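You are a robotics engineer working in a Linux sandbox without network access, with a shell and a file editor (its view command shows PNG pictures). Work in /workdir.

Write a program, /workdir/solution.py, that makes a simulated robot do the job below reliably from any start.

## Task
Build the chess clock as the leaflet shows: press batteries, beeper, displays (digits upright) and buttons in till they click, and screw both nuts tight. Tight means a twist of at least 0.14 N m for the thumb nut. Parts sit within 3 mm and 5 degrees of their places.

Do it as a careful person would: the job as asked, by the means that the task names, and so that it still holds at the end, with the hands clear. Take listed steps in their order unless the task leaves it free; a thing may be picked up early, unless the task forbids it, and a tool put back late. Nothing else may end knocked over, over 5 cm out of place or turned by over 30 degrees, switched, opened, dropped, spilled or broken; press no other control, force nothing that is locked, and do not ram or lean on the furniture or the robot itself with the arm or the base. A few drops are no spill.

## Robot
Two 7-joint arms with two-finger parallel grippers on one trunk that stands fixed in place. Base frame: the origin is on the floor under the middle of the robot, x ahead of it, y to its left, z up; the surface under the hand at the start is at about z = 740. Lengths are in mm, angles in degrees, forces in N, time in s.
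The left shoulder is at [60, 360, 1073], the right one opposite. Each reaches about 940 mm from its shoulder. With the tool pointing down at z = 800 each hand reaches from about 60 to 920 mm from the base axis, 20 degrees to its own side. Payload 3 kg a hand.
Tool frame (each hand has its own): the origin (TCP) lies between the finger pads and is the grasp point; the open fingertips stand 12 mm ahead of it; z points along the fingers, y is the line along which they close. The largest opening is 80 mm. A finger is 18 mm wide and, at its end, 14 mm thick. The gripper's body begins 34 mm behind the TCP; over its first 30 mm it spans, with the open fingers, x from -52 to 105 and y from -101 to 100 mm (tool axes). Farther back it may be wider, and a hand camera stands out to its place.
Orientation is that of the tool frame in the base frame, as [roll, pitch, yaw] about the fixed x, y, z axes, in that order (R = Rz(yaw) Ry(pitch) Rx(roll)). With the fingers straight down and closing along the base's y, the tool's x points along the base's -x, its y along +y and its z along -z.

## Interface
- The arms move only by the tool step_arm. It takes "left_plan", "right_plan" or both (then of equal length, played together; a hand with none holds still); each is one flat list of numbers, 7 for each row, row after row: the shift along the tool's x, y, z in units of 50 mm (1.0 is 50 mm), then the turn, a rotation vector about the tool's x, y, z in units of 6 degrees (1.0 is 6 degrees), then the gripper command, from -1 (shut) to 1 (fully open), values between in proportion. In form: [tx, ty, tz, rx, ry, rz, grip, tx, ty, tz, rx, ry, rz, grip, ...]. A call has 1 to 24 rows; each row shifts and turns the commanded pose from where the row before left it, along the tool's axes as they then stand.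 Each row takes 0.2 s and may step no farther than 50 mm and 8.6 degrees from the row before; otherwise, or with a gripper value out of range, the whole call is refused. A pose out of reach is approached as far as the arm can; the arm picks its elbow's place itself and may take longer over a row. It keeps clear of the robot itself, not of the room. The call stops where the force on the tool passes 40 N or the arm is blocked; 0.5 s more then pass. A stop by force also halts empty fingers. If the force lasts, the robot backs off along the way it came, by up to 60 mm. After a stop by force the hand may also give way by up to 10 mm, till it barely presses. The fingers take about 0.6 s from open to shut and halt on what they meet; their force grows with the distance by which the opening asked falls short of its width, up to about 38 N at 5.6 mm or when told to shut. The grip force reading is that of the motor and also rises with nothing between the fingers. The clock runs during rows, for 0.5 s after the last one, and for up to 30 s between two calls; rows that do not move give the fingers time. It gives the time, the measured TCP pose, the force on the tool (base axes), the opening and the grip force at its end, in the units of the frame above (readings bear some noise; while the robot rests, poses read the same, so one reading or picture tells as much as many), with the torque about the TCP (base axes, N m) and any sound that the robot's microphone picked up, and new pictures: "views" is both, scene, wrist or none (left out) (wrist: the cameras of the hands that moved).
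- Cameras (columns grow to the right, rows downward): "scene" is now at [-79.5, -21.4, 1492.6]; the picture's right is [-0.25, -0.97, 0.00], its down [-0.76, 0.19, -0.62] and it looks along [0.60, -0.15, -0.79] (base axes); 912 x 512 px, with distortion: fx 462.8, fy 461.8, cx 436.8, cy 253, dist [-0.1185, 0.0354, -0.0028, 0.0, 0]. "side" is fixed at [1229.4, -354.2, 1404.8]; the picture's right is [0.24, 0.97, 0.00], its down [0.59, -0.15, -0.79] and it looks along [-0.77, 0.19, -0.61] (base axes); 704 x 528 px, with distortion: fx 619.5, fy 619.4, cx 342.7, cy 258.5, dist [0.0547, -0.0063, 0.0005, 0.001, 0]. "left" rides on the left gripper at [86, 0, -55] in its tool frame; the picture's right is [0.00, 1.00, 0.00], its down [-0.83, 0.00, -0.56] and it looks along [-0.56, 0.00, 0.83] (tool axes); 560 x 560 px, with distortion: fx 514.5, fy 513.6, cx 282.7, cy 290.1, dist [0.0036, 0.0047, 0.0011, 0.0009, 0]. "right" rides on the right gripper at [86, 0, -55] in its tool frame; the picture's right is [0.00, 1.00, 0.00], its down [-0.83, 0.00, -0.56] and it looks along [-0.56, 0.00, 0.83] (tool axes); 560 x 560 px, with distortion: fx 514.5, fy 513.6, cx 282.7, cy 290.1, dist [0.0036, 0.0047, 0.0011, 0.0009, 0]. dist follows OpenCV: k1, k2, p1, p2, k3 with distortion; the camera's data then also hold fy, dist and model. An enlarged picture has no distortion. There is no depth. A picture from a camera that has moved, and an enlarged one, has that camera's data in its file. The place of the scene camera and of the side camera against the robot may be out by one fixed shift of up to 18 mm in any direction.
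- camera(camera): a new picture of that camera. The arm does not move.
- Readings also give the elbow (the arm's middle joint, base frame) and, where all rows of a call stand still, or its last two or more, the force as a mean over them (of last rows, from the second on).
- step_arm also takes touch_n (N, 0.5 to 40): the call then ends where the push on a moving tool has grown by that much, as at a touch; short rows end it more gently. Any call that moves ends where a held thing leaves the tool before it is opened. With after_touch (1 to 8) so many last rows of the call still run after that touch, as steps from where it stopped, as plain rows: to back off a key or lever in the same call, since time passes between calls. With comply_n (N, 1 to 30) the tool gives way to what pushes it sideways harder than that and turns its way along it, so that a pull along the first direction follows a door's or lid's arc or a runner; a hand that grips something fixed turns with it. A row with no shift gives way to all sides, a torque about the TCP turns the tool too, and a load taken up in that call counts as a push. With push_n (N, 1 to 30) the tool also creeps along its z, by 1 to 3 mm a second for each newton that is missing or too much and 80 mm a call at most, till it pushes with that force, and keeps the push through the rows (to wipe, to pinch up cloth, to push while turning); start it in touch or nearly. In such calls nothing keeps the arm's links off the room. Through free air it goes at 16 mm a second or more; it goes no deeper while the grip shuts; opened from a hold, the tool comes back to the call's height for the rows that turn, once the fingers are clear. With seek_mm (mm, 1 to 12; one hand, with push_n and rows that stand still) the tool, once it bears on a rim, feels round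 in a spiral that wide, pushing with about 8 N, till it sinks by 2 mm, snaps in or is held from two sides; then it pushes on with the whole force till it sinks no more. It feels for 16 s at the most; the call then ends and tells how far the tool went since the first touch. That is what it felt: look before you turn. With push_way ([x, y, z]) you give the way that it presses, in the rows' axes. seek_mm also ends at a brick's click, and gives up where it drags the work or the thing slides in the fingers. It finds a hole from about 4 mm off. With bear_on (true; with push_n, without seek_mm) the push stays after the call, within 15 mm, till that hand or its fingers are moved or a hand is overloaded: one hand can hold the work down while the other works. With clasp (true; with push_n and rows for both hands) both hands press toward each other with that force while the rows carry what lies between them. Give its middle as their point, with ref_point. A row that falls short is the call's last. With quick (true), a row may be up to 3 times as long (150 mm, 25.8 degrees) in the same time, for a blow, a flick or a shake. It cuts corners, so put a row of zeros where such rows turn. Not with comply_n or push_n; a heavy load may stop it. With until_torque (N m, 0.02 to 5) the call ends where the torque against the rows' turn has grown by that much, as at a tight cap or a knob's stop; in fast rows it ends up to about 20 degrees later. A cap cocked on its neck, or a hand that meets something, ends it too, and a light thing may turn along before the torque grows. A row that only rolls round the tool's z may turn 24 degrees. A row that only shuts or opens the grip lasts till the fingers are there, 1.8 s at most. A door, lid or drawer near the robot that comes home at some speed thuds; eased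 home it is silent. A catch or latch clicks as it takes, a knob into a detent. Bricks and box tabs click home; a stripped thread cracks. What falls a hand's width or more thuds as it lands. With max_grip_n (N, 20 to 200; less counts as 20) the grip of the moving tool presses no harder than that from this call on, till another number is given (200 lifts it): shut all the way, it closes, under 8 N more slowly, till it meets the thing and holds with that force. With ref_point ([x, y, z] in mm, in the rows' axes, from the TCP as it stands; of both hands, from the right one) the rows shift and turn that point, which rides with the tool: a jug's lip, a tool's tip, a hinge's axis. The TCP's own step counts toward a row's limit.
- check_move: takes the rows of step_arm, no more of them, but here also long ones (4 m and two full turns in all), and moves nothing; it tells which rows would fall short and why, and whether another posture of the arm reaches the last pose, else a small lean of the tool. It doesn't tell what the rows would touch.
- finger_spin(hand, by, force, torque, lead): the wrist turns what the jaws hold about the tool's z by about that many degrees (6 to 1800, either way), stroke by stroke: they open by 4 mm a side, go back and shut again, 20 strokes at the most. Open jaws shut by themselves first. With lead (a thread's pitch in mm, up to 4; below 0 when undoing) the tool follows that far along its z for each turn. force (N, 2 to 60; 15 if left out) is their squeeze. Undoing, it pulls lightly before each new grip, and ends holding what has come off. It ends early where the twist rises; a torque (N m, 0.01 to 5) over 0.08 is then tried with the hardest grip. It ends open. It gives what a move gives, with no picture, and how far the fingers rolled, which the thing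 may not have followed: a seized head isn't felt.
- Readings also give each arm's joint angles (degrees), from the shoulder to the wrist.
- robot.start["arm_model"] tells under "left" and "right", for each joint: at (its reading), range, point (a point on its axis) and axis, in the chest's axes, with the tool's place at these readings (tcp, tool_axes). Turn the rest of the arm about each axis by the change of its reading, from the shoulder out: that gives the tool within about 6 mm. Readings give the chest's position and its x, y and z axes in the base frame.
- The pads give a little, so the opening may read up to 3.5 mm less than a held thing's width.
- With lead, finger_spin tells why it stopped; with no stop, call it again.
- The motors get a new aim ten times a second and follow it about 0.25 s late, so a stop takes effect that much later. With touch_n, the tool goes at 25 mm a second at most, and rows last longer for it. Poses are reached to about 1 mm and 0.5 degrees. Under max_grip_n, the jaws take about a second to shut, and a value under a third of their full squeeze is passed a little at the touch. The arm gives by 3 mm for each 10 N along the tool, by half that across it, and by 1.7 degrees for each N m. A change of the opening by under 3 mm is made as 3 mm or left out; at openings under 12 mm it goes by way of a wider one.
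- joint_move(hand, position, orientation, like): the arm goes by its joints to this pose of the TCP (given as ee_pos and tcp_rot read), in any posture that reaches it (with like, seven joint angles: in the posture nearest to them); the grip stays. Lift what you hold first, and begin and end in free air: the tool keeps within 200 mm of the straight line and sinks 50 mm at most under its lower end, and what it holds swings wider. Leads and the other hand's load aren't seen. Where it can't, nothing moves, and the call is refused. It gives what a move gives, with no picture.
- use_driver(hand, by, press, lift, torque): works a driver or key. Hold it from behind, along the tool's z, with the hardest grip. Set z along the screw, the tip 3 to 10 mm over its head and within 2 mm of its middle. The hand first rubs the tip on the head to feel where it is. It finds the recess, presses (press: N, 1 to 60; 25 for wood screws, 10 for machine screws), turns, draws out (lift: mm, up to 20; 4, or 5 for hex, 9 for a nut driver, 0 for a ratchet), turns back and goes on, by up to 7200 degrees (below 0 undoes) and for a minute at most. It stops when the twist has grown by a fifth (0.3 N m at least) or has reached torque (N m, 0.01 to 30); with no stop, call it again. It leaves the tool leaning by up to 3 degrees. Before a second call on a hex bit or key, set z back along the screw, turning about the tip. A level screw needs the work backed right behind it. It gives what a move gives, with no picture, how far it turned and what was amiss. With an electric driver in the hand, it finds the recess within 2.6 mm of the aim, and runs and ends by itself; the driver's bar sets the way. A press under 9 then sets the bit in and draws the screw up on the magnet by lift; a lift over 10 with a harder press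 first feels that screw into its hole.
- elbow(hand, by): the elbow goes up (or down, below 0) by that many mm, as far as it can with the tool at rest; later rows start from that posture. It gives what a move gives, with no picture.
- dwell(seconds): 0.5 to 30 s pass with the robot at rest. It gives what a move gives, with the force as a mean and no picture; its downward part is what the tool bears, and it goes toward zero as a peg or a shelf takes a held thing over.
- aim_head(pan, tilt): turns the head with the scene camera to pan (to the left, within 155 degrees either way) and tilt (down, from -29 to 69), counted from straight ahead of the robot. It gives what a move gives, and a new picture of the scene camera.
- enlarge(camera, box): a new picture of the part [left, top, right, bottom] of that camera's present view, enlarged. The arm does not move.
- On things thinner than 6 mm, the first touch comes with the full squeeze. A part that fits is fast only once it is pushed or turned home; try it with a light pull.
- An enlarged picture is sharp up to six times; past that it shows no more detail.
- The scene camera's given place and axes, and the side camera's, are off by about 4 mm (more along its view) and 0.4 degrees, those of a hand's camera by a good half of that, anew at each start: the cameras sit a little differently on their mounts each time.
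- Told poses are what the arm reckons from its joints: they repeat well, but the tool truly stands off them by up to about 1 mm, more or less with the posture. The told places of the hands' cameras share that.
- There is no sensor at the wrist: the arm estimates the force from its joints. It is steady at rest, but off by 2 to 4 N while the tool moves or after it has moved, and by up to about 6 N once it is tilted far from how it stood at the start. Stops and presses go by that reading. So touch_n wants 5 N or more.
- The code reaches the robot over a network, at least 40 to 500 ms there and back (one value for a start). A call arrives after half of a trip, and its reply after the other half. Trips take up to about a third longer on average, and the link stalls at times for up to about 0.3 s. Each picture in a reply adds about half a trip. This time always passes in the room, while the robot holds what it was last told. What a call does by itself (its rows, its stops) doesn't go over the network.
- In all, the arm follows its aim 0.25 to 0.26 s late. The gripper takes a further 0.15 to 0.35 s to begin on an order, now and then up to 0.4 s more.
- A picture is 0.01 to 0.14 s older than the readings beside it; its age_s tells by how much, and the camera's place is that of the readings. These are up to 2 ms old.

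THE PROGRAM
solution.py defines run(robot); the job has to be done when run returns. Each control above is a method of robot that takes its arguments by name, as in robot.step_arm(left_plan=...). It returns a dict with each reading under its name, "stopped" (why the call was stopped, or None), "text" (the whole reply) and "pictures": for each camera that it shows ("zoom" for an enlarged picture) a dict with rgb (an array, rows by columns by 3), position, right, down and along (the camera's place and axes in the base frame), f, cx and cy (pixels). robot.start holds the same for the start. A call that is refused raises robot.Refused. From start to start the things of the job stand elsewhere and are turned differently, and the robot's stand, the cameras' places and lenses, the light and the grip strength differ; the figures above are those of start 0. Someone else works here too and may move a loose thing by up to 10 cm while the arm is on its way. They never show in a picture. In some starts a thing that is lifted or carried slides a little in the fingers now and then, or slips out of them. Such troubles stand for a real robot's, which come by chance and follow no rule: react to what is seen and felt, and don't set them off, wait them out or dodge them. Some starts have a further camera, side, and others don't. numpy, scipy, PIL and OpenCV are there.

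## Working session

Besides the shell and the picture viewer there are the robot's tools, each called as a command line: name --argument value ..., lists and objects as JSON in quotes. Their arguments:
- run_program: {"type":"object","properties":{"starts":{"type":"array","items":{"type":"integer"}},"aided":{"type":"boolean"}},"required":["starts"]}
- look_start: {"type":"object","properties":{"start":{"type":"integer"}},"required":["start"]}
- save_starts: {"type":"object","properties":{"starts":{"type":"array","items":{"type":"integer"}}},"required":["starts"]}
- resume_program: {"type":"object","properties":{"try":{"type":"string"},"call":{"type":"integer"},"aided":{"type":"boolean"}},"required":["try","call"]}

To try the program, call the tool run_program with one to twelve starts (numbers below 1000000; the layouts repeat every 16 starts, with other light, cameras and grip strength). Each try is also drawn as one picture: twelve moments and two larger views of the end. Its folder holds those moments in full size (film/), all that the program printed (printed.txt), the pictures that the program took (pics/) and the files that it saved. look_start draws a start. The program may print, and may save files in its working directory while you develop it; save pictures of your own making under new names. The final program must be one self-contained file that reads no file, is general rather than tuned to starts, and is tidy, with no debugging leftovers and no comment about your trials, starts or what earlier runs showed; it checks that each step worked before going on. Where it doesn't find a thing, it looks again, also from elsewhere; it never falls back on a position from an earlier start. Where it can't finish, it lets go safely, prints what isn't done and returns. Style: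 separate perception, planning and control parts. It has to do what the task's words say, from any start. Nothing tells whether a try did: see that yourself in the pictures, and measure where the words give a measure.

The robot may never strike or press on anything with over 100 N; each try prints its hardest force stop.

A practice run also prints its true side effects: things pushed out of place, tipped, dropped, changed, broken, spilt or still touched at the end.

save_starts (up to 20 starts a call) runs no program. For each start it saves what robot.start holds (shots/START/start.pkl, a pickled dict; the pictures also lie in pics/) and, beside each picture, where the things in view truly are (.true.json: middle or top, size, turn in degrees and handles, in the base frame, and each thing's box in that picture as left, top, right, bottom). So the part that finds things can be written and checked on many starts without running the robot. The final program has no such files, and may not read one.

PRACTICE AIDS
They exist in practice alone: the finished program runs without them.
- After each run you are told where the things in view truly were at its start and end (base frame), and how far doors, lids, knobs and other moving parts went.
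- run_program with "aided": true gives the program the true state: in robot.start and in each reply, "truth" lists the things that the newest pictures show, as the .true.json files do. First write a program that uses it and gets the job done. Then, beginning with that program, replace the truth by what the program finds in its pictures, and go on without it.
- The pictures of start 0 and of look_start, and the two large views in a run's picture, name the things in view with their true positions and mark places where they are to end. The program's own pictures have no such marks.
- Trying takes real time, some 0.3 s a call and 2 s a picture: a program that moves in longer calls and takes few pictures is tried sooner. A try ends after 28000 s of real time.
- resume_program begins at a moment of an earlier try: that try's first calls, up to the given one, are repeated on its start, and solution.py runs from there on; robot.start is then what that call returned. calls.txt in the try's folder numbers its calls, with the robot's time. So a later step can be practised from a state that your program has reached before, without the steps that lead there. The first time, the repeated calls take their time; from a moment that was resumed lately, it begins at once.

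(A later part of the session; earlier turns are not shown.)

```bash
cd /workdir && ls runs/070_start2071 && cat runs/070_start2071/printed.txt | head -80 && cat src/54_planner.py
```

```text
calls.txt
film
film.png
pics
printed.txt
solution.py
Setback: the right arm was stopped: stopped in row 13 (right hand): the held thing left the tool; the commanded pose is now the measured one.
Setback: the white plunger is out of reach.
Setback: the white plunger is out of reach.
Setback: the white plunger is out of reach.
Setback: the white plunger is out of reach.
Setback: the white plunger is out of reach.
Setback: the white plunger is out of reach.
Setback: the white plunger is out of reach.
Setback: the white plunger is out of reach.
Setback: the white plunger is out of reach.
Setback: the white plunger is out of reach.
Setback: the white plunger is out of reach.
Setback: the white plunger is out of reach.
Setback: the white plunger is out of reach.
Setback: the white plunger is out of reach.
Setback: the white plunger is out of reach.
Setback: the white plunger is out of reach.
Setback: the white plunger is out of reach.
Setback: the white plunger is out of reach.
Setback: the white plunger is out of reach.
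Setback: the white plunger is out of reach.
Not done: put the white plunger in; put the black plunger in.
FAR_APART = 12.0


def gap_between(one, other):
    """The distance between two (shape, pose) pairs, up to FAR_APART; below zero where they overlap."""
    gap = FAR_APART
    for (shape, pose), (solid, solid_pose) in ((one, other), (other, one)):
        points = (solid_pose.inverse() @ pose)(shape.probes)
        low, high = solid.bounds
        points = points[((points > low - gap) & (points < high + gap)).all(1)]
        if len(points):
            gap = min(gap, solid.distance(points).min())
    return gap


def crowding(gap):
    return np.inf if gap < 0.4 else max(12 / (gap + 0.6) - 1, 0)


def viewing_pose(arm, point, yaw, lean, distance):
    """The tool pose that puts the point in the middle of the hand camera's picture."""
    axes = tool_axes(yaw, lean)
    return Pose(np.asarray(point, float) - axes @ arm.mount([0, 0, distance]), axes)


class Choice:
    """An option of the planner, with its cost."""

    def __init__(self, cost, **details):
        self.cost = cost
        vars(self).update(details)


def cheapest(choices):
    return min((choice for choice in choices if choice and choice.cost < np.inf),
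               key=lambda choice: choice.cost, default=None)


class Planner:
    """Chooses grasps and poses by clearance and reach; it holds for the world as it now is."""

    DETOUR = 20.0                           # the cost of having to set a part down on the way

    def __init__(self, world, arms, lenient=False):
        self.world, self.arms, self.lenient = world, arms, lenient
        self.placements = {}

    def other(self, arm):
        return next(other for other in self.arms if other is not arm)

    def nearest_arm(self, point):
        return min(self.arms, key=lambda arm: np.linalg.norm(point - arm.kinematics.shoulder))

    def slots_in_reach(self):
        places = self.world.clock.pose([slot.pose.p for slot in SLOTS])
        return all(np.linalg.norm((place - self.nearest_arm(place).kinematics.shoulder)[:2]) < 765 for place in places)

    def crowding_of(self, body, skipped=()):
        """The cost of a (shape, pose) pair's nearness to the table and to what lies on it."""
        shape, pose = body
        points = pose(shape.probes)
        if points[:, 2].min() < TABLE_Z + 0.6:
            return np.inf
        cost, low, high = 0.0, points.min(0) - 30, points.max(0) + 30
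        for thing in self.world.others(*skipped):
            outline = thing.outline
            if (outline.max(0) > low).all() and (outline.min(0) < high).all():
                doubt = 0.0 if self.lenient and thing.kind is not LEAFLET else thing.doubt
                gap = gap_between(body, (thing.kind.shape, thing.pose.lifted(-doubt)))
                cost += crowding(gap if gap == FAR_APART else gap - doubt)
        return min(cost, 60.0) if self.lenient else cost

    def reach(self, arm, tool):
        """The cost of an arm's posture, and of its being far over on the other arm's side."""
        return arm.kinematics.effort(tool) + max(-arm.side * tool.p[1] - 150, 0) / 20

    def stance(self, arm, tool, opening, skipped=()):
        """The cost of having the hand at that pose."""
        cost = self.crowding_of((hand_shape(opening), tool), skipped)
        return cost + self.reach(arm, tool) if cost < np.inf else cost

    def hazard(self, start, end):
        """The cost of carrying a part over the clock or along the table's edge, where a fall would do most harm."""
        points = np.linspace(start, end, 16)
        in_clock = (np.abs(self.world.clock.pose.inverse()(points)) < CASE.shape.bounds[1] + 15)[:, :2].all(1)
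        over_edge = [cv2.pointPolygonTest(self.world.outline, point[:2], True) < 50 for point in points]
        risky = in_clock | over_edge
        return risky.mean() * np.linalg.norm((end - start)[:2]) / 30 + risky[-1]

    def repetition(self, arm, thing, tool):
        """The cost of trying what has failed before."""
        return sum(5 + 3 * (pick.arm is arm) + 6 * (np.linalg.norm(tool.offset_from(pick.tool)) < 20)
                   for pick in self.world.mishaps_at(thing))

    def placement(self, arm, load, slot):
        """The best pose in the case's frame in which the arm can put its load into the slot."""
        key = arm.name, slot.name, tuple(np.round(np.r_[load.pose.p, load.pose.R.ravel()], 2) + 0.0)
        if key not in self.placements:
            clock, options = self.world.clock, []
            for pose in slot.variants:
                tool = load.tool_for(pose)
                if angle_between(tool.R[:, 2], -Z_AXIS) < (4 if slot.kind is NUT else 30):
                    cost = crowding(gap_between((hand_shape(load.width + 3), tool), (clock.kind.shape, Pose())))
                    if cost < np.inf:
                        cost += self.stance(arm, clock.pose @ tool, load.width + 3, [clock, load.thing])
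                    options.append(Choice(cost, pose=pose))
            self.placements[key] = cheapest(options)
        return self.placements[key]

    def taking(self, giver, load):
        """The grasp by which the other hand can take a part from its top, in a posture that its wrist allows."""
        top, options = load.pose.R[:, 2], []
        if load.kind not in TURNABLE or top[0] > 0.3 or top[2] < -0.3:
            return None
        for grasp in GRASPS[load.kind]:
            tool = load.pose @ grasp.pose
            crosswise = not load.kind.round and giver.side * tool.R[1, 0] < -0.99
            if grasp.pose.R[2, 2] < -0.999 and (tool.R[1, 1] < -0.99 or crosswise):
                gap = gap_between((hand_shape(load.width), Pose()), (hand_shape(grasp.width + 8 * crosswise), tool))
                options.append(Choice(grasp.cost + crowding(gap - 0.5), grasp=grasp, tool=tool))
        return cheapest(options)

    def meeting(self, giver):
        """Where the giver is to hold out its load."""
        taking = self.taking(giver, giver.load)
        lean = -angle_between(taking.tool.R[:, 2], Z_AXIS) / 2
        options = []
        for x, y, height in itertools.product((560, 500, 620), (0, -120, 120), (85, 130, 170)):
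            tool = Pose([x, y, TABLE_Z + height], tool_axes(-90 * giver.side, lean))
            tool = tool.lifted(max(TABLE_Z + 100 - wrist_bottom(tool), 0))
            options.append(Choice(height / 30 + abs(y) / 120 + self.hazard(giver.aim.p, tool.p)
                                  + self.stance(giver, tool, 30)
                                  + self.stance(self.other(giver), tool @ taking.tool, 30)
                                  + self.stance(self.other(giver), (tool @ taking.tool).advanced(-80), 30), tool=tool))
        return cheapest(options)

    def onward(self, arm, load, slot):
        """The cost of getting a load from the hand into the slot."""
        direct = self.placement(arm, load, slot)
        if direct:
            return min(direct.cost, self.DETOUR)
        taking = self.taking(arm, load)
        if taking:
            taken = Load(load.thing, taking.grasp.pose.inverse(), taking.grasp.width)
            placement = self.placement(self.other(arm), taken, slot)
            return min(taking.cost + (placement.cost if placement else np.inf), self.DETOUR)
        return self.DETOUR + 5

    def pick(self, thing, slot=None, arms=None):
        """The best arm, grasp and opening for a thing that is bound for the slot, if for any."""
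        best = None
        pose = thing.kind.rolled(thing.pose)
        for grasp in sorted(GRASPS[thing.kind], key=lambda grasp: grasp.cost):
            if best and grasp.cost + 2 > best.cost:
                break
            tool = pose @ grasp.pose
            if angle_between(tool.R[:, 2], -Z_AXIS) > 36:
                continue
            opened = cheapest(Choice(extra + self.crowding_of((hand_shape(grasp.width + spare), tool), [thing]),
                                     opening=grasp.width + spare) for spare, extra in ((8, 0), (4.5, 2)))
            for arm in (arms or self.arms) if opened else ():
                cost = grasp.cost + opened.cost + self.reach(arm, tool) + self.repetition(arm, thing, tool)
                if cost < (best.cost if best else np.inf):
                    load = Load(thing, grasp.pose.inverse(), grasp.width)
                    cost += self.onward(arm, load, slot) if slot else 0
                    option = Choice(cost, thing=thing, arm=arm, grasp=grasp, tool=tool, opening=opened.opening)
                    best = cheapest([best, option])
        return best

    def staging(self, kind, poses, slot):
        """Those of the poses from which a part can be taken on to the slot, the handiest first."""
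        picks = filter(None, (self.pick(Thing(kind, pose), slot) for pose in poses))
        return [pick.thing.pose for pick in sorted(picks, key=lambda pick: pick.cost)]

    def without(self, thing):
        """A planner for the world as it would be without that thing."""
        cleared = copy.copy(self.world)
        cleared.things = self.world.others(thing)
        return Planner(cleared, self.arms)

    def blocker(self, thing):
        """The loose part that alone keeps the fingers from a thing, if it can itself be picked up."""
        near = [other for other in self.world.others(thing) if other.distance(thing.centre)[0] < 120]
        for other in () if self.pick(thing) else near:
            if other.kind in PARTS and self.without(other).pick(thing) and self.pick(other):
                return other
        return None

    def upright_at(self, point, opening, yaw, arms=None):
        """The handiest arm and pose, with the fingers down and square to the yaw, at a point."""
        poses = [Pose(point, tool_axes(yaw + quarter)) for quarter in range(0, 360, 90)]
        return cheapest(Choice(self.stance(arm, pose, opening) + np.linalg.norm(pose.offset_from(arm.aim)) / 60,
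                               arm=arm, pose=pose) for arm in arms or self.arms for pose in poses)

    def vantage(self, point):
        """An arm and a pose from which its camera looks as steeply as may be down at a point."""
        options = []
        for arm, yaw, lean in itertools.product(self.arms, (0, -90, 90), (34, 20, 5)):
            pose = viewing_pose(arm, point, heading(point - arm.kinematics.shoulder) + yaw, lean, 320)
            options.append(Choice(self.stance(arm, pose, 80) - lean / 4, arm=arm, pose=pose))
        return cheapest(options)

    def way_out(self, arm, thing):
        """A shift that takes a thing from its neighbours and towards the arm, if possible to where a grasp fits."""
        def gap(shift):
            body = thing.kind.shape, thing.pose.shifted(shift).lifted(3)
            return min(gap_between(body, other.screen) for other in self.world.others(thing))

        options, present = [], gap(np.zeros(3))
        for length, angle in itertools.product((14, 28), range(0, 360, 30)):
            shift = length * level(self.world.clock.pose.yaw + angle)
            gaps = [gap(share * shift) for share in (0.3, 0.65, 1)]
            reach = np.linalg.norm(thing.centre + shift - arm.kinematics.shoulder)
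            if min(gaps) > min(present, 1.5) - 0.5:
                options.append(Choice(reach / 20 - gaps[-1], shift=shift))
        shifts = [option.shift for option in sorted(options, key=lambda option: option.cost)[:6]]
        for shift in shifts:
            if self.without(thing).pick(Thing(thing.kind, thing.pose.shifted(shift), thing.doubt)):
                return shift
        return shifts[0] if shifts else np.zeros(3)

    def extent(self, arm, pose):
        """Points on the hand and its load, with the tool at that pose."""
        points = pose(hand_shape(80).probes)
        if arm.load:
            points = np.vstack([points, (pose @ arm.load.pose)(arm.load.kind.shape.probes)])
        return points

    def overhead(self, arm, pose):
        """The pose, raised over all that lies about and drawn back from the leaflet."""
        skyline = max((thing.outline[:, 2].max() for thing in self.world.things if thing.kind is not LEAFLET),
                      default=TABLE_Z + 150)
        lowest = min(self.extent(arm, pose)[:, 2].min(), wrist_bottom(pose))
        pose = pose.lifted(max(max(skyline, TABLE_Z + 50) + 20 - lowest, 0))
        for leaflet in self.world.of_kind(LEAFLET):
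            normal = leaflet.pose.R[:, 2]
            ahead = (pose.p - leaflet.pose.p) @ normal
            pose = pose.shifted(unit(normal * [1, 1, 0]) * max(125 - ahead, 0) / np.linalg.norm(normal[:2]))
        return pose

    def leeway_below(self, arm, pose):
        """How far the tool may sink from that pose, with the hand and its load still clear of what is under them."""
        points = self.extent(arm, pose)
        gaps = [points[:, 2] - TABLE_Z - 22, [wrist_bottom(pose) - TABLE_Z - 58]]
        for thing in self.world.things:
            if thing.kind is LEAFLET:
                gaps.append((thing.pose.inverse()(points)[:, 2] - 25) / thing.pose.R[2, 2])
            else:
                low, high = thing.outline.min(0), thing.outline.max(0)
                over = ((points > low - 25) & (points < high + 25))[:, :2].all(1)
                gaps.append(points[over, 2] - high[2])
        return max(np.concatenate(gaps).min() - 12, 0)

    def skimming(self, arm, way):
        """The same way, but as low as is safe, and no lower than the hand is now."""
        poses = subdivided(way, 20, 8)
        heights = [max(pose.p[2] - self.leeway_below(arm, pose), arm.aim.p[2]) for pose in poses]
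        return [pose.lifted(max(heights[max(index - 1, 0):index + 2]) - pose.p[2]) for index, pose in enumerate(poses)]

    def route(self, arm, goal, joints):
        """Poses that lead over everything to the goal, turning the way that the joints allow.

        A small part is carried low, as it would bounce and roll far if it fell from a height.
        """
        start, end = self.overhead(arm, arm.aim), self.overhead(arm, goal)
        change = joints - arm.joints
        count = int(np.abs(change).max() / 30) + 1
        between = [Pose(start.towards(end, share).p, arm.kinematics.chain(arm.joints + change * share)[2].R)
                   for share in np.arange(1, count) / count]
        way = [arm.aim.lifted(start.p[2] - arm.aim.p[2]), start, *(self.overhead(arm, pose) for pose in between),
               end, goal.lifted(end.p[2] - goal.p[2])]
        return [*(self.skimming(arm, way) if arm.load and not arm.load.kind.large else way), goal]

    def lookout(self, arm, tool, backs):
        """A free pose at one of these distances back from the tool's; near the trunk it leans in from farther out."""
        across = level(heading(tool.p - arm.kinematics.shoulder) + 90)
        poses = (Pose(tool.p, turn(lean * across) @ tool.R).advanced(-back) for lean in (0, 12, 24) for back in backs)
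        return next((pose for pose in poses if self.stance(arm, pose, 40) < 25), None)

    def both_sides(self, arm, pose):
        """Free poses to either side of this one, for pictures that give depth."""
        sides = [pose.shifted(pose.R[:, 1] * shift) for shift in (50, -50)]
        return [side if self.stance(arm, side, 80) < 25 else pose for side in sides]

    def clock_lookout(self, arm, tool, point):
        """A pose near the tool's from which the camera sees much of the clock past the load."""
        clock, options = self.world.clock, []
        points = clock.pose(clock.kind.shape.points[::3])
        weights = np.exp(-np.linalg.norm(points - point, axis=1) / 80)
        for back, x, y in itertools.product((90, 130), (0, -45, -90), (0, -60, 60, -100, 100)):
            pose = (tool @ Pose([x, y, 0])).lifted(back)
            seen = weights @ arm.preview(pose).shows(points) / weights.sum()
            cost = np.linalg.norm(pose.p - tool.p) / 60 + self.hazard(arm.aim.p, pose.p)
            options.append(Choice(cost - 10 * seen + 20 * max(0.4 - seen, 0), pose=pose))
        for option in sorted(options, key=lambda option: option.cost):
            if self.stance(arm, option.pose, 40) < 25:
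                return option.pose
        return None


class FloorPlan:
    """The table from above, as a grid, for finding room on it."""

    PITCH, ORIGIN, SIZE = 5.0, np.array([300.0, -750.0]), (130, 300)
    ELBOW_ROOM = 30                         # to be kept free of parts round the case

    def __init__(self, world, arms):
        self.world = world
        self.places = self.ORIGIN + self.PITCH * np.stack(np.indices(self.SIZE), -1)
        self.shoulders = {arm.name: arm.kinematics.shoulder[:2] for arm in arms}

    def covered(self, outlines):
        mask = np.zeros(self.SIZE, np.uint8)
        for outline in outlines:
            cells = np.round((outline[:, :2] - self.ORIGIN) / self.PITCH).astype(np.int32)
            cv2.fillConvexPoly(mask, cv2.convexHull(np.ascontiguousarray(cells[:, ::-1])), 1)
        return mask

    def room(self, outlines, footprint):
        """For each place, the gap that a footprint there leaves to the outlines and the table's edge."""
        free = self.covered([self.world.outline]) & (1 - self.covered(outlines))
        distance = cv2.distanceTransform(free, cv2.DIST_L2, 5) * self.PITCH
        kernel = self.covered([footprint[:, :2] + self.ORIGIN + 22 * self.PITCH])[:45, :45]
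        kernel[22, 22] = 1
        return cv2.erode(distance, kernel)

    def stretch(self, names, points):
        """For each place, how far points that go with it lie beyond the easy reach of these arms."""
        spans = [np.linalg.norm(self.places + point[:2] - self.shoulders[name], axis=-1)
                 for name in names for point in points]
        return np.max([np.maximum(span - 745, 400 - span) for span in spans], axis=0).clip(0)

    def best_places(self, costs, poses, count):
        """The cheapest few poses, given a map of costs for each pose about the origin."""
        costs = np.array(costs)[:, ::2, ::2]
        order = np.unravel_index(np.argsort(costs, axis=None)[:count], costs.shape)
        return [poses[index].shifted([*self.places[2 * row, 2 * column], TABLE_Z])
                for index, row, column in zip(*order) if costs[index, row, column] < np.inf]

    def spots(self, arm, thing, rest, kept_free=()):
        """Good poses in which the arm might set a thing down, the best first."""
        outlines = [other.outline for other in self.world.others(thing)] + list(kept_free)
        middle, poses, costs = np.zeros((1, 3)), [], []
        remoteness = (self.stretch([arm.name], middle) + self.stretch(self.shoulders, middle) / 30
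                      + np.linalg.norm(self.places - thing.pose.p[:2], axis=-1) / 100)
        brink = np.maximum(80 - self.room([], middle), 0) / 10
        for yaw in range(0, 360, 30):
            poses.append(flat_pose([0, 0, 0], yaw) @ rest)
            room = self.room(outlines, poses[-1](thing.kind.shape.corners))
            cost = np.where(room < 10, np.inf, np.maximum(40 - room, 0))
            costs.append(cost + remoteness + brink + abs(wrap(yaw - 90, 180)) / 20)
        return self.best_places(costs, poses, 400)

    def site(self):
        """Where the case had best stand: within reach of both arms, with little to clear away."""
        clock = self.world.clock
        small = [thing for thing in self.world.of_kind(*PARTS) if thing.kind.span < 100]
        fixed = [thing.outline for thing in self.world.others(clock, *small)]
        poses, costs = [], []
        for change in range(-90, 91, 15):
            poses.append(flat_pose([0, 0, 0], clock.pose.yaw + change))
            footprint = poses[-1](CASE.shape.corners)
            room = self.room(fixed, footprint)
            cost = np.where(room < 10, np.inf, np.maximum(20 - room, 0)) + abs(change) / 15
            cost += self.stretch(self.shoulders, poses[-1]([slot.pose.p for slot in SLOTS]))
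            cost += np.linalg.norm(self.places - clock.pose.p[:2], axis=-1) / 50
            costs.append(cost + sum(8 * (self.room([thing.outline], footprint) < self.ELBOW_ROOM) for thing in small))
        return self.best_places(costs, poses, 1)
```

View /workdir/runs/070_start2071/film.png

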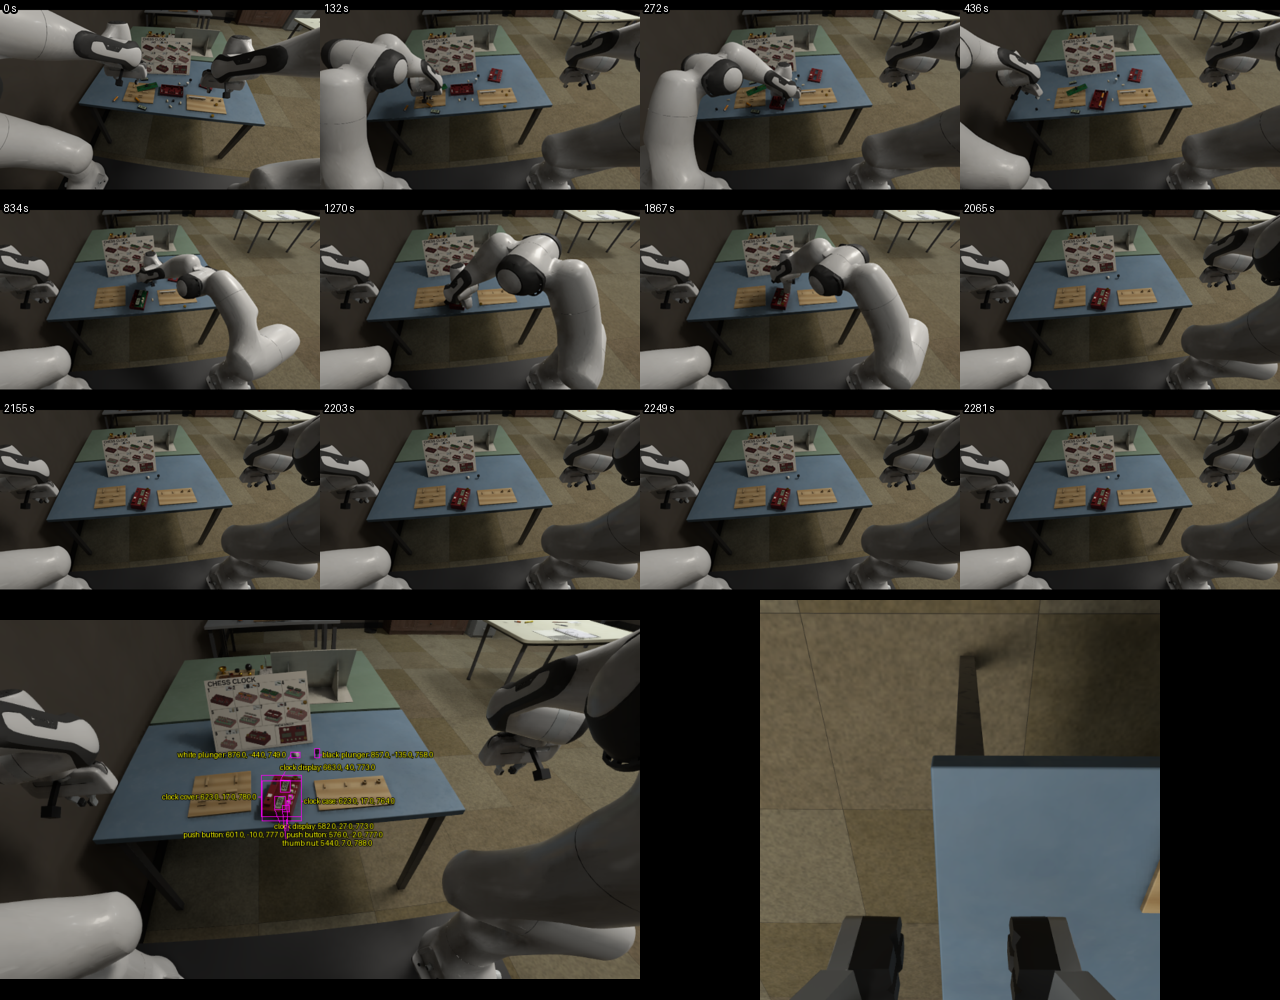

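```bash
cd /workdir && cat src/64_handler.py && cat src/52_grasps.py && tail -75 runs/070_start2071/calls.txt | cut -c1-170
```

```text
class Handler:
    """Picks things up, passes them from hand to hand and sets them down."""

    def __init__(self, crew, inspector):
        self.crew, self.inspector, self.world = crew, inspector, crew.world

    def look_from(self, pick, backs):
        pose = self.crew.planner().lookout(pick.arm, pick.tool, backs)
        if pose is None:
            raise Setback(f"there is no room to look at the {pick.thing.kind.name}")
        self.crew.travel(pick.arm, pose)

    def pick_up(self, things, slot=None):
        """Lifts the handiest of the things, with a grasp chosen at close sight; returns the arm."""
        planner = self.crew.planner(lenient=True)
        pick = cheapest(planner.pick(thing, slot) for thing in things)
        if pick is None:
            raise Setback(f"the {things[0].kind.name} is out of reach")
        arm, thing = pick.arm, pick.thing
        try:
            arm.opening = 80
            self.look_from(pick, (150, 120, 90))
            self.inspector.look_over(arm, thing)
            pick = self.crew.planner().pick(thing, slot, [arm]) or self.hemmed_in(arm, thing)
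            self.look_from(pick, (65, 80, 100))
            self.inspector.look_closely(arm, thing)
            tool = thing.kind.rolled(thing.pose) @ pick.grasp.pose
            arm.opening = pick.opening
            self.reach_in(arm, tool, 22)
            self.grip(arm, thing, pick.grasp, tool)
        except Setback:
            self.world.mishaps.append(pick)
            raise
        self.world.things.remove(thing)
        arm.move(arm.aim.advanced(-30), shift=10)
        return arm

    def hemmed_in(self, arm, thing):
        """Gives a pick up; from the second time on, it first makes room for the next one."""
        if self.world.mishaps_at(thing):
            blocker = self.crew.planner().blocker(thing)
            if blocker:
                self.put_aside(self.pick_up([blocker]))
            else:
                self.draw_out(arm, thing)
        raise Setback(f"there is no room for the fingers round the {thing.kind.name}")

    def draw_out(self, arm, thing):
        """Draws a thing away from its neighbours with the shut fingertips."""
        planner = self.crew.planner(lenient=True)
        top = np.r_[thing.centre[:2], thing.outline[:, 2].max() + FINGERTIP + 12]
        over = planner.upright_at(top, 0, thing.pose.yaw, [arm])
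        if over:
            arm.opening = 0
            self.crew.travel(arm, over.pose)
            if arm.feel(-18 * Z_AXIS, 5):
                arm.play(arm.rows_along([arm.aim.shifted(planner.way_out(arm, thing))], 3), push_n=4)
            arm.move(arm.pose.lifted(30), shift=10)

    def reach_in(self, arm, tool, depth):
        """Brings the open fingers round a thing, giving way if they meet anything."""
        arm.glide(tool.advanced(-depth), tool.R[:, 2])
        if arm.feel(tool.R[:, 2] * depth, 9, 5) and np.linalg.norm(arm.pose.p - tool.p) > 1.5:
            arm.move(arm.pose.advanced(-depth - 10), shift=10)
            raise Setback(f"the {arm.name} fingers met something")

    def grip(self, arm, thing, grasp, tool):
        """Shuts the fingers; the pads square the thing, but what the tool is off along them remains."""
        arm.set_opening(0)
        if not -3.6 < arm.width - grasp.width < 1.5:
            width = arm.width
            arm.set_opening(max(width, grasp.width) + 5)
            arm.move(arm.aim.advanced(-40), shift=10)
            raise Setback(f"the fingers closed to {width:.1f} mm on the {thing.kind.name}")
        error = (tool.inverse() @ arm.pose).offset_from(Pose()) * [1, 0, 1, 0, 1, 0]
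        arm.load = Load(thing, (grasp.pose @ Pose().nudged(error)).inverse(), grasp.width)

    def release(self, arm, spare=4.0):
        """Opens the fingers, wider if they still pinch something, and draws them off."""
        arm.set_opening((arm.load or arm).width + spare)
        for _ in range(3):
            if arm.pinching:
                arm.set_opening(arm.width + 4)
        arm.load = None
        arm.move(arm.aim.advanced(-25), shift=6, leeway=np.inf)

    def hand_over(self, giver):
        """Passes a part to the other hand, which takes it from its top."""
        planner, load = self.crew.planner(), giver.load
        taker, meeting = planner.other(giver), planner.meeting(giver)
        if meeting is None:
            raise Setback("there is no room for the hands to meet")
        self.crew.travel(giver, meeting.tool)
        self.inspector.check_load(giver)
        taker.opening = 80
        self.crew.travel(taker, (giver.pose @ self.taking(giver).tool).advanced(-70), alone=False)
        seen = self.inspector.look_across(taker, giver)
        grasp = self.taking(giver).grasp
        taker.opening = grasp.width + 8
        self.reach_in(taker, seen @ grasp.pose, 14)
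        self.grip(taker, load.thing, grasp, seen @ grasp.pose)
        self.release(giver, 8)
        giver.move(giver.aim.advanced(-50))
        return taker

    def taking(self, giver):
        taking = self.crew.planner().taking(giver, giver.load)
        if taking is None:
            raise Setback(f"the {giver.load.kind.name} has slid in the fingers")
        return taking

    def set_down(self, arm, poses):
        """Puts the load down at the first of these poses that the hand can get to."""
        load, planner = arm.load, self.crew.planner()
        handy = (pose for pose in poses if planner.stance(arm, load.tool_for(pose).lifted(3), load.width + 6) < 25)
        pose = next(handy, None)
        if pose is None:
            raise Setback(f"there is no room to put the {load.kind.name} down")
        self.crew.travel(arm, load.tool_for(pose).lifted(60))
        if arm.calibrated:
            with contextlib.suppress(Setback):
                self.inspector.check_load(arm)
        tool = load.tool_for(pose)
        arm.move(tool.lifted(35), shift=12)
        for _ in range(2):
            if arm.height_over(tool) > 1.5:
                arm.feel(-(arm.height_over(tool) + 3) * Z_AXIS, 6, 1.6)
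        load.thing.pose, load.thing.doubt = pose, 2.0
        self.world.things.append(load.thing)
        self.release(arm, 6)

    def put_aside(self, arm, kept_free=(), slot=None):
        """Sets the load down on a free spot; with a slot, if possible where a new grasp can take it there."""
        load, plan = arm.load, FloorPlan(self.world, self.crew.arms)
        spots, makeshifts = (plan.spots(arm, load.thing, rest, kept_free) for rest in load.rests())
        staging = self.crew.planner().staging(load.kind, spots[::40], slot) if slot else []
        self.set_down(arm, [*staging, *spots, *makeshifts])


class Grasp:
    """The tool's pose in a part's frame, the part's width between the pads, and a cost."""

    def __init__(self, pose, width, cost=0.0):
        self.pose, self.width, self.cost = pose, width, cost


def pinches(site, inward, across, width, depths, cost=0.0):
    """Grasps that close along across, with the fingertips at each depth inward of the site."""
    grasps = []
    for (rank, depth), lean, sign in itertools.product(enumerate(depths), (0, -12, 12, -24, 24), (1, -1)):
        axes = np.c_[np.cross(sign * across, inward), sign * across, inward] @ turn([0, lean, 0])
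        reach = (depth - 9 * abs(np.sin(np.radians(lean)))) / np.cos(np.radians(lean))
        if reach > 2:
            pose = Pose(site, axes).advanced(reach - FINGERTIP)
            grasps.append(Grasp(pose, width, cost + 1.5 * rank + abs(lean) / 6))
    return grasps


def from_above(x, y, z, across, width, depths, cost=0.0):
    return pinches([x, y, z], -Z_AXIS, across, width, depths, cost)


def from_end(z, inward, width, depths):
    """Along a round part's axis."""
    return [grasp for angle in range(0, 180, 15)
            for grasp in pinches([0, 0, z], inward * Z_AXIS, level(angle), width, depths)]


def from_side(z, width, depths, cost=0.0):
    """On the flanks of a round part that lies with its x down."""
    return pinches([0, 0, z], X_AXIS, Y_AXIS, width, depths, cost)


def slantwise(sites, width):
    """On the flanks of a round part, from any slant: for one that has fallen into a tight corner."""
    return [grasp for z, roll in itertools.product(sites, (0, -12, 12, -24, 24))
            for grasp in pinches([0, 0, z], level(roll), level(roll + 90), width, [4, 7, 2.2], 30 + abs(roll) / 6)]


def askew(z, length, width):
    """Across a lying round part at an angle: the pads hold it so, or turn it to where a plain grasp has room."""
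    grasps = []
    for angle in (-40, -20, 20, 40):
        cos, sin, _ = level(abs(angle))
        span = min(width * cos + length * sin, (width + 18 * sin) / cos)      # by its rims, or the pads' edges
        grasps += pinches([0, 0, z], X_AXIS, turn(angle * X_AXIS) @ Y_AXIS, span, [4], 40)
    return grasps


def by_ends(z, length, depths):
    """On the two ends of a round part that lies with its x down."""
    return [grasp for y in (0, -2, 2, -4, 4)
            for grasp in pinches([0, y, z], X_AXIS, Z_AXIS, length, depths, 2 + abs(y) / 2)]


def display_grasps():
    """From the front; and, for one that has fallen over, from the back and from either edge."""
    grasps = from_above(0, 0, 14, X_AXIS, 58, [10, 7]) + pinches([0, 0, 0], Z_AXIS, X_AXIS, 58, [9], 2)
    grasps += from_above(0, 0, 14, Y_AXIS, 24, [6.2, 10])
    for side in (-1, 1):
        grasps += from_above(side * 12, 0, 14, Y_AXIS, 24, [6.2, 10], 4)
        grasps += pinches([side * 15, 0, 0], Z_AXIS, Y_AXIS, 24, [10, 7])
        grasps += pinches([0, side * 12, 3], -side * Y_AXIS, X_AXIS, 58, [14])
        grasps += pinches([0, side * 12, 7], -side * Y_AXIS, Z_AXIS, 14, [10])
    return grasps


def rocker_grasps():
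    """Beside the axle; best with the axle on the camera's side of the fingers."""
    grasps = [grasp for x in (-20, 20) for depth, cost in ((7, 0), (4.5, 10))
              for grasp in from_above(x, 0, 5, Y_AXIS, 10, [depth], cost)]
    return [Grasp(grasp.pose, grasp.width, grasp.cost + 8 * (grasp.pose.inverse().p[0] < 0)) for grasp in grasps]


def plunger_grasps():
    """By either end; and, for one that has fallen over, by the stem, the head's flanks or its faces."""
    return [*from_end(37, -1, 22, [11]), *from_end(0, 1, 8, [14]), *from_side(12, 8, [4, 2.5]),
            *from_side(31, 22, [6, 3], 8), *pinches([-11, 0, 31], X_AXIS, Z_AXIS, 12, [6], 12),
            *slantwise([31], 22), *askew(31, 12, 22)]


GRASPS = {
    CASE: [*from_above(0, -48.5, 26, Y_AXIS, 3, [13]),
           *(grasp for side in (-1, 1) for grasp in from_above(side * 35, 48.5, 26, Y_AXIS, 3, [13], 4)),
           *(grasp for side in (-1, 1) for grasp in from_above(side * 83.5, 30, 26, X_AXIS, 3, [13], 8))],
    BEEPER: [*from_end(15, -1, 16, [9.5, 7.5, 6]), *from_end(0, 1, 16, [6]), *from_side(-2.5, 16, [6, 3.5]),
             *by_ends(7.5, 15, [5.5, 3]), *slantwise((0, 7.5, 15), 16), *askew(7.5, 15, 16)],
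    BATTERY: [*(grasp for z in (0, -10, 10) for grasp in from_side(z, 14.5, [4, 5.5, 2.5], abs(z) / 3)),
              *by_ends(0, 50, [5.5, 3]), *slantwise(range(-21, 22, 7), 14.5), *askew(0, 50, 14.5)],
    BOARD: from_above(0, 12, 14, X_AXIS, 16, [8]) + from_above(0, 12, 14, Y_AXIS, 24, [9], 0.5),
    DISPLAY: display_grasps(),
    BUTTON: [*from_end(22, -1, 13, [7.3]), *from_end(0, 1, 13, [10]), *from_side(2.5, 13, [5, 3]),
             *from_side(11, 13, [5, 3], 1), *by_ends(11, 22, [5.5, 3]), *slantwise((1, 11, 20), 13),
             *askew(11, 22, 13)],
    ROCKER: rocker_grasps(),
    COVER: [*(grasp for x in (0, -25, 25) for grasp in from_above(x, 34, 28, Y_AXIS, 24, [11], abs(x) / 10)),
            *from_above(0, -2, 15, X_AXIS, 23.6, [11], 2)],
    NUT: [*from_end(14, -1, 19.8, [7.5, 5, 4]), *from_end(0, 1, 19.8, [7.5]), *from_side(-1.5, 19.8, [6]),
          *from_side(9, 19.8, [6], 1), *by_ends(7, 14, [6]), *slantwise((4, 9, 14), 19.8), *askew(9, 10, 19.8)],
    WHITE_PLUNGER: plunger_grasps(),
    BLACK_PLUNGER: plunger_grasps(),
}
TURNABLE = (BEEPER, DISPLAY, BUTTON, NUT, WHITE_PLUNGER, BLACK_PLUNGER)      # by passing from hand to hand


class Load:
    """A thing between the pads, with its pose in the tool frame as it was gripped and as last seen."""

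    def __init__(self, thing, pose, width):
        self.thing, self.kind, self.width = thing, thing.kind, width
        self.gripped = self.pose = thing.kind.rolled(pose, Z_AXIS)

    def tool_for(self, pose):
        """The tool's pose that puts the thing at that pose."""
        return pose @ self.pose.inverse()

    def rests(self):
        """Poses over a level surface at z = 0 to let go at: the handiest rest, and as it hangs in an upright hand."""
        rest = min(self.kind.rests, key=lambda rest: self.tool_for(rest).R[2, 2] + rest.p[2] / 1000)
        hanging = Pose([0, 0, 0], tool_axes(0)) @ self.pose
        return rest, hanging.lifted(max(-hanging(self.kind.shape.corners)[:, 2].min(), FINGERTIP + 1))


957 2141.1 s enlarge
958 2141.3 s enlarge
959 2141.4 s enlarge
960 2154.3 s dwell
961 2155.4 s aim_head
962 2155.6 s enlarge
963 2155.8 s enlarge
964 2155.9 s enlarge
965 2156.1 s enlarge
966 2156.2 s enlarge
967 2156.4 s enlarge
968 2170.0 s dwell
969 2171.1 s aim_head
970 2171.3 s enlarge
971 2171.5 s enlarge
972 2171.7 s enlarge
973 2171.8 s enlarge
974 2172.0 s enlarge
975 2172.2 s enlarge
976 2186.9 s dwell
977 2188.0 s aim_head
978 2188.2 s enlarge
979 2188.4 s enlarge
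980 2188.6 s enlarge
981 2188.8 s enlarge
982 2188.9 s enlarge
983 2189.1 s enlarge
984 2202.2 s dwell
985 2203.3 s aim_head
986 2203.5 s enlarge
987 2203.6 s enlarge
988 2203.8 s enlarge
989 2204.0 s enlarge
990 2204.1 s enlarge
991 2204.3 s enlarge
992 2216.6 s dwell
993 2217.7 s aim_head
994 2217.9 s enlarge
995 2218.0 s enlarge
996 2218.2 s enlarge
997 2218.4 s enlarge
998 2218.5 s enlarge
999 2218.7 s enlarge
1000 2232.0 s dwell
1001 2233.1 s aim_head
1002 2233.3 s enlarge
1003 2233.5 s enlarge
1004 2233.7 s enlarge
1005 2233.9 s enlarge
1006 2234.1 s enlarge
1007 2234.2 s enlarge
1008 2247.8 s dwell
1009 2248.9 s aim_head
1010 2249.1 s enlarge
1011 2249.3 s enlarge
1012 2249.5 s enlarge
1013 2249.6 s enlarge
1014 2249.8 s enlarge
1015 2250.0 s enlarge
1016 2263.1 s dwell
1017 2264.2 s aim_head
1018 2264.4 s enlarge
1019 2264.6 s enlarge
1020 2264.7 s enlarge
1021 2264.9 s enlarge
1022 2265.1 s enlarge
1023 2265.3 s enlarge
1024 2279.1 s dwell
1025 2280.2 s aim_head
1026 2280.4 s enlarge
1027 2280.6 s enlarge
1028 2280.7 s enlarge
1029 2280.9 s enlarge
1030 2281.1 s enlarge
1031 2281.2 s enlarge
```

```bash
cd /workdir && cat tmp/room.py && cat src/50_kin.py && sed -n 1,400p src/70_job.py
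```

```text
import sys,pickle,numpy as np,time,importlib
sys.path.insert(0,'.'); sys.path.insert(0,'tmp')
S=importlib.import_module(sys.argv[1])
class R:
    start=pickle.load(open('shots/2041/start.pkl','rb'))
    class Refused(Exception): pass
def world(n):
    crew=S.Crew(S.Link(R)); w=crew.world
    w.outline=np.array([[440,-700],[1100,-700],[1100,600],[440,600]],np.float32)
    w.clock.pose=S.flat_pose([646,-56,740],89); w.clock.doubt=0.5; w.things=[w.clock]
    for s in S.SLOTS[:n]: w.seat(s,s.pose)
    return crew,w
rng=np.random.default_rng(0)
for kind,n,rest in ((S.BUTTON,9,0),(S.BEEPER,2,1),(S.BATTERY,1,0),(S.NUT,12,1),(S.NUT,12,0),(S.WHITE_PLUNGER,14,1),(S.DISPLAY,5,0)):
    crew,w=world(n); res=[]; t0=time.time()
    while len(res)<40:
        p=np.r_[rng.uniform([-130,-95],[130,95]),0]
        pose=w.clock.pose@S.flat_pose(p,rng.uniform(0,360))@kind.rests[rest]
        g=S.gap_between((kind.shape,pose),w.clock.screen)
        d=w.clock.distance(pose(kind.shape.probes)).min()
        if not 0.3<d<30 or (np.abs(p[:2])<[85,50]).all(): continue
        t=S.Thing(kind,pose,0.5); w.things=[w.clock,t]
        pk=crew.planner().pick(t)
        res.append((d,pk.cost if pk else np.inf))
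    res=np.array(res)
    print(kind.name,rest,'none',np.isinf(res[:,1]).mean(),'dists',np.sort(res[np.isinf(res[:,1]),0]).round().tolist(),'cost>25',(res[:,1]>25).mean(),'%.1fs'%((time.time()-t0)/40),flush=True)
# ======================================================================================
# Planning: reach, clearance and the choice of grasps
# ======================================================================================


WRIST = np.array([0.0, 0.0, -207.0])        # in the tool frame


def wrist_bottom(tool):
    """How low the wrist's joints may hang with the tool at that pose."""
    return tool(WRIST)[2] - 145 * np.sin(np.radians(tool.tilt))


class Kinematics:
    """One arm's joints, from the robot's own description of them."""

    EASY = np.array([0.0, 25.0, 0.0, 110.0, 0.0, 50.0, -45.0])
    STIFFNESS = np.array([0.25, 0.2, 1.0, 0.2, 0.3, 0.2, 0.1])

    def __init__(self, model, chest):
        self.rest = np.array(model["at"], float)
        self.limits = np.array(model["range"], float)
        self.points = chest(model["point"])
        self.axes = unit(model["axis"]) @ chest.R.T
        self.tool = chest @ Pose(model["tcp"], unit(model["tool_axes"]).T)
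        self.shoulder = self.points[0]
        self.efforts = {}

    def chain(self, joints):
        """Points on the joint axes, the axes and the tool's pose."""
        moved, points, axes = Pose(), [], []
        for point, axis, rot in zip(self.points, self.axes,
                                    turn(self.axes * (joints - self.rest)[:, None])):
            points.append(moved(point))
            axes.append(moved.R @ axis)
            moved = moved @ Pose(point - rot @ point, rot)
        return np.array(points), np.array(axes), moved @ self.tool

    def strain(self, joints):
        """How awkward a posture is: far from the easy one, near a limit, or stretched out."""
        room = np.minimum(joints - self.limits[:, 0], self.limits[:, 1] - joints)
        return float(np.linalg.norm(self.STIFFNESS * (joints - self.EASY))
                     + 2 * np.maximum(25 - room, 0).sum() + 2 * max(60 - joints[3], 0))

    def settle(self, target, seed, bias=None, margin=7.0):
        """Joints that reach target, found from seed and drawn towards bias; None if it fails."""
        low, high = self.limits[:, 0] + margin, self.limits[:, 1] - margin
        low[3] = max(low[3], 36.0)
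        bias = self.EASY if bias is None else bias
        joints = np.clip(seed, low, high)
        for _ in range(40):
            points, axes, tool = self.chain(joints)
            miss = target.offset_from(tool) * [1, 1, 1, 4, 4, 4]
            slopes = np.vstack([np.radians(np.cross(axes, tool.p - points)).T, 4 * axes.T])
            pull = (0.05 * self.STIFFNESS) ** 2
            change, free = np.zeros(7), np.ones(7, bool)
            for _ in range(3):
                part = slopes[:, free]
                change[:] = 0
                change[free] = np.linalg.solve(
                    part.T @ part + np.diag(pull[free] + 0.002 + 1e-3 * np.linalg.norm(miss)),
                    part.T @ miss + (pull * (bias - joints))[free])
                stuck = ((joints <= low) & (change < 0)) | ((joints >= high) & (change > 0))
                if not stuck.any():
                    break
                free &= ~stuck
            change *= min(1.0, 30 / max(np.abs(change).max(), 1e-9))
            joints = np.clip(joints + change, low, high)
            if np.abs(change).max() < 0.3:
                break
        miss = target.offset_from(self.chain(joints)[2])
        return joints if np.linalg.norm(miss[:3]) < 1.5 and np.linalg.norm(miss[3:]) < 1 else None

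    def posture(self, target):
        """The least awkward joints for a tool pose, or None where it is out of reach."""
        wrist = target(WRIST)
        if np.linalg.norm(wrist - self.shoulder) > 810:
            return None
        seed = self.EASY.copy()
        seed[0] = heading(wrist - self.shoulder) * self.axes[0, 2]
        _, axes, tool = self.chain(seed)
        tipped = shortest_turn(tool.R[:, 2], target.R[:, 2])
        roll = turn_of(target.R @ (tipped @ tool.R).T) @ (tipped @ axes[6])
        found = []
        for last in seed[6] + roll + np.array([-360.0, 0.0, 360.0]):
            if self.limits[6, 0] - 50 < last < self.limits[6, 1] + 50:
                found.append(self.settle(target, np.r_[seed[:6], last]))
        return min((joints for joints in found if joints is not None), key=self.strain, default=None)

    def effort(self, target):
        """The cost of reaching a tool pose; endless where it is out of reach."""
        key = tuple(np.round(np.r_[target.p / 4, target.R[:, 1:].ravel() * 20]).astype(int))
        if key not in self.efforts:
            joints = self.posture(target)
            self.efforts[key] = np.inf if joints is None else self.strain(joints) / 10
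        return self.efforts[key]


# ======================================================================================
# The job
# ======================================================================================


class Job:
    """The leaflet's steps in their order, each tried again after a setback."""

    ATTEMPTS = 20

    def __init__(self, robot):
        self.crew = Crew(Link(robot))
        self.world = self.crew.world
        self.inspector = Inspector(self.crew)
        self.handler = Handler(self.crew, self.inspector)
        self.fitter = Fitter(self.crew, self.inspector, self.handler)
        self.missed = set()                 # the kinds for which a search has failed

    def steps(self):
        """The name and action of each step, and whether the later ones depend on it."""
        yield "find the parts", self.inspector.begin, True
        yield "bring the case within reach", self.bring_case_near, True
        yield "check the hands' cameras", self.calibrate_hands, True
        for slot in SLOTS:
            yield f"put the {slot.name} in", functools.partial(self.install, slot), True
            if slot.kind is NUT:
                yield f"tighten the {slot.name}", functools.partial(self.fitter.tighten, slot), False

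    def calibrate_hands(self):
        for arm in self.crew.arms:
            if not arm.calibrated:
                self.inspector.calibrate_hand(arm)

    def clear_away(self, things, pose):
        """Takes things to where they are not in the way of the case at that pose."""
        for thing in things:
            self.handler.put_aside(self.handler.pick_up([thing]), [pose(CASE.shape.corners * [1.3, 1.5, 1])])

    def bring_case_near(self):
        if self.crew.planner().slots_in_reach():
            return
        clock, sites = self.world.clock, FloorPlan(self.world, self.crew.arms).site()
        if not sites:
            raise Setback("there is no room for the case nearer by")
        self.clear_away(self.world.parts_within(sites[0], FloorPlan.ELBOW_ROOM), sites[0])
        self.handler.set_down(self.handler.pick_up([clock]), sites)
        self.inspector.survey()
        if not self.crew.planner().slots_in_reach():
            raise Setback("the case is still too far off")

    def look_for(self, kind):
        """Searches the table for a kind; at the first failure it takes the loose cover off what may lie under it."""
        try:
            self.inspector.search(kind)
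        except Setback:
            for cover in () if kind in self.missed else self.world.of_kind(COVER):
                self.handler.put_aside(self.handler.pick_up([cover]), [cover.outline])
            self.missed.add(kind)
            raise

    def candidates(self, kind):
        """The things of a kind to choose from; those that keep failing are searched for anew."""
        world = self.world
        if all(len(world.mishaps_at(thing)) > 1 for thing in world.of_kind(kind)):
            world.things = world.others(*world.of_kind(kind))
            self.look_for(kind)
        strays = world.parts_within(world.clock.pose, -3)
        self.clear_away([thing for thing in strays if thing.kind is not kind], world.clock.pose)
        return [thing for thing in strays if thing.kind is kind] or world.of_kind(kind)

    def fetch(self, slot):
        """Gets a part into a hand that can put it into the slot; returns that arm."""
        for _ in range(4):
            arm = next((arm for arm in self.crew.arms if arm.load), None)
            arm = arm or self.handler.pick_up(self.candidates(slot.kind), slot)
            planner = self.crew.planner()
            if not planner.placement(arm, arm.load, slot) and planner.taking(arm, arm.load):
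                arm = self.handler.hand_over(arm)
            if planner.placement(arm, arm.load, slot):
                return arm
            self.handler.put_aside(arm, slot=slot)
        raise Setback(f"the {slot.name} cannot be brought to the clock")

    def install(self, slot):
        if slot not in self.world.seated:
            self.fitter.insert(self.fetch(slot), slot)
        self.fitter.settle(slot)

    def recover(self, kept=None):
        """Sees what the hands still hold; unless that is of the kept kind, puts it down and looks round."""
        arms = self.crew.arms
        self.crew.link.call("dwell", seconds=1)
        for arm in arms:
            arm.aim = arm.pose
            if arm.load and arm.width < arm.load.width - 4:
                arm.load = None
        if all(arm.load for arm in arms):
            self.handler.release(arms[0], 8)
        for arm in arms:
            if arm.load and arm.load.kind is not kept:
                self.handler.put_aside(arm)
        if not any(arm.load for arm in arms):
            self.inspector.survey()

    def persist(self, action):
        """Tells whether the action has worked out in one of its attempts."""
        wanted = next((slot.kind for slot in SLOTS if slot not in self.world.seated), None)
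        for attempt in range(self.ATTEMPTS):
            try:
                if attempt:
                    self.recover(wanted if attempt % 2 else None)
                action()
                return True
            except (Setback, ValueError, IndexError, cv2.error) as setback:
                print(f"Setback: {setback}.")
        return False

    def withdraw(self):
        """Puts down what the hands hold and takes them clear."""
        if any(arm.load for arm in self.crew.arms):
            self.recover()
        self.crew.park(*self.crew.arms)

    def run(self):
        undone, going = [], True
        for name, action, needed in self.steps():
            if not (going and self.persist(action)):
                undone.append(name)
                going = going and not needed
        if not self.persist(self.withdraw):
            undone.append("take the hands clear")
        print("Not done: " + "; ".join(undone) + "." if undone else "The chess clock is built.")


def run(robot):
    Job(robot).run()
```

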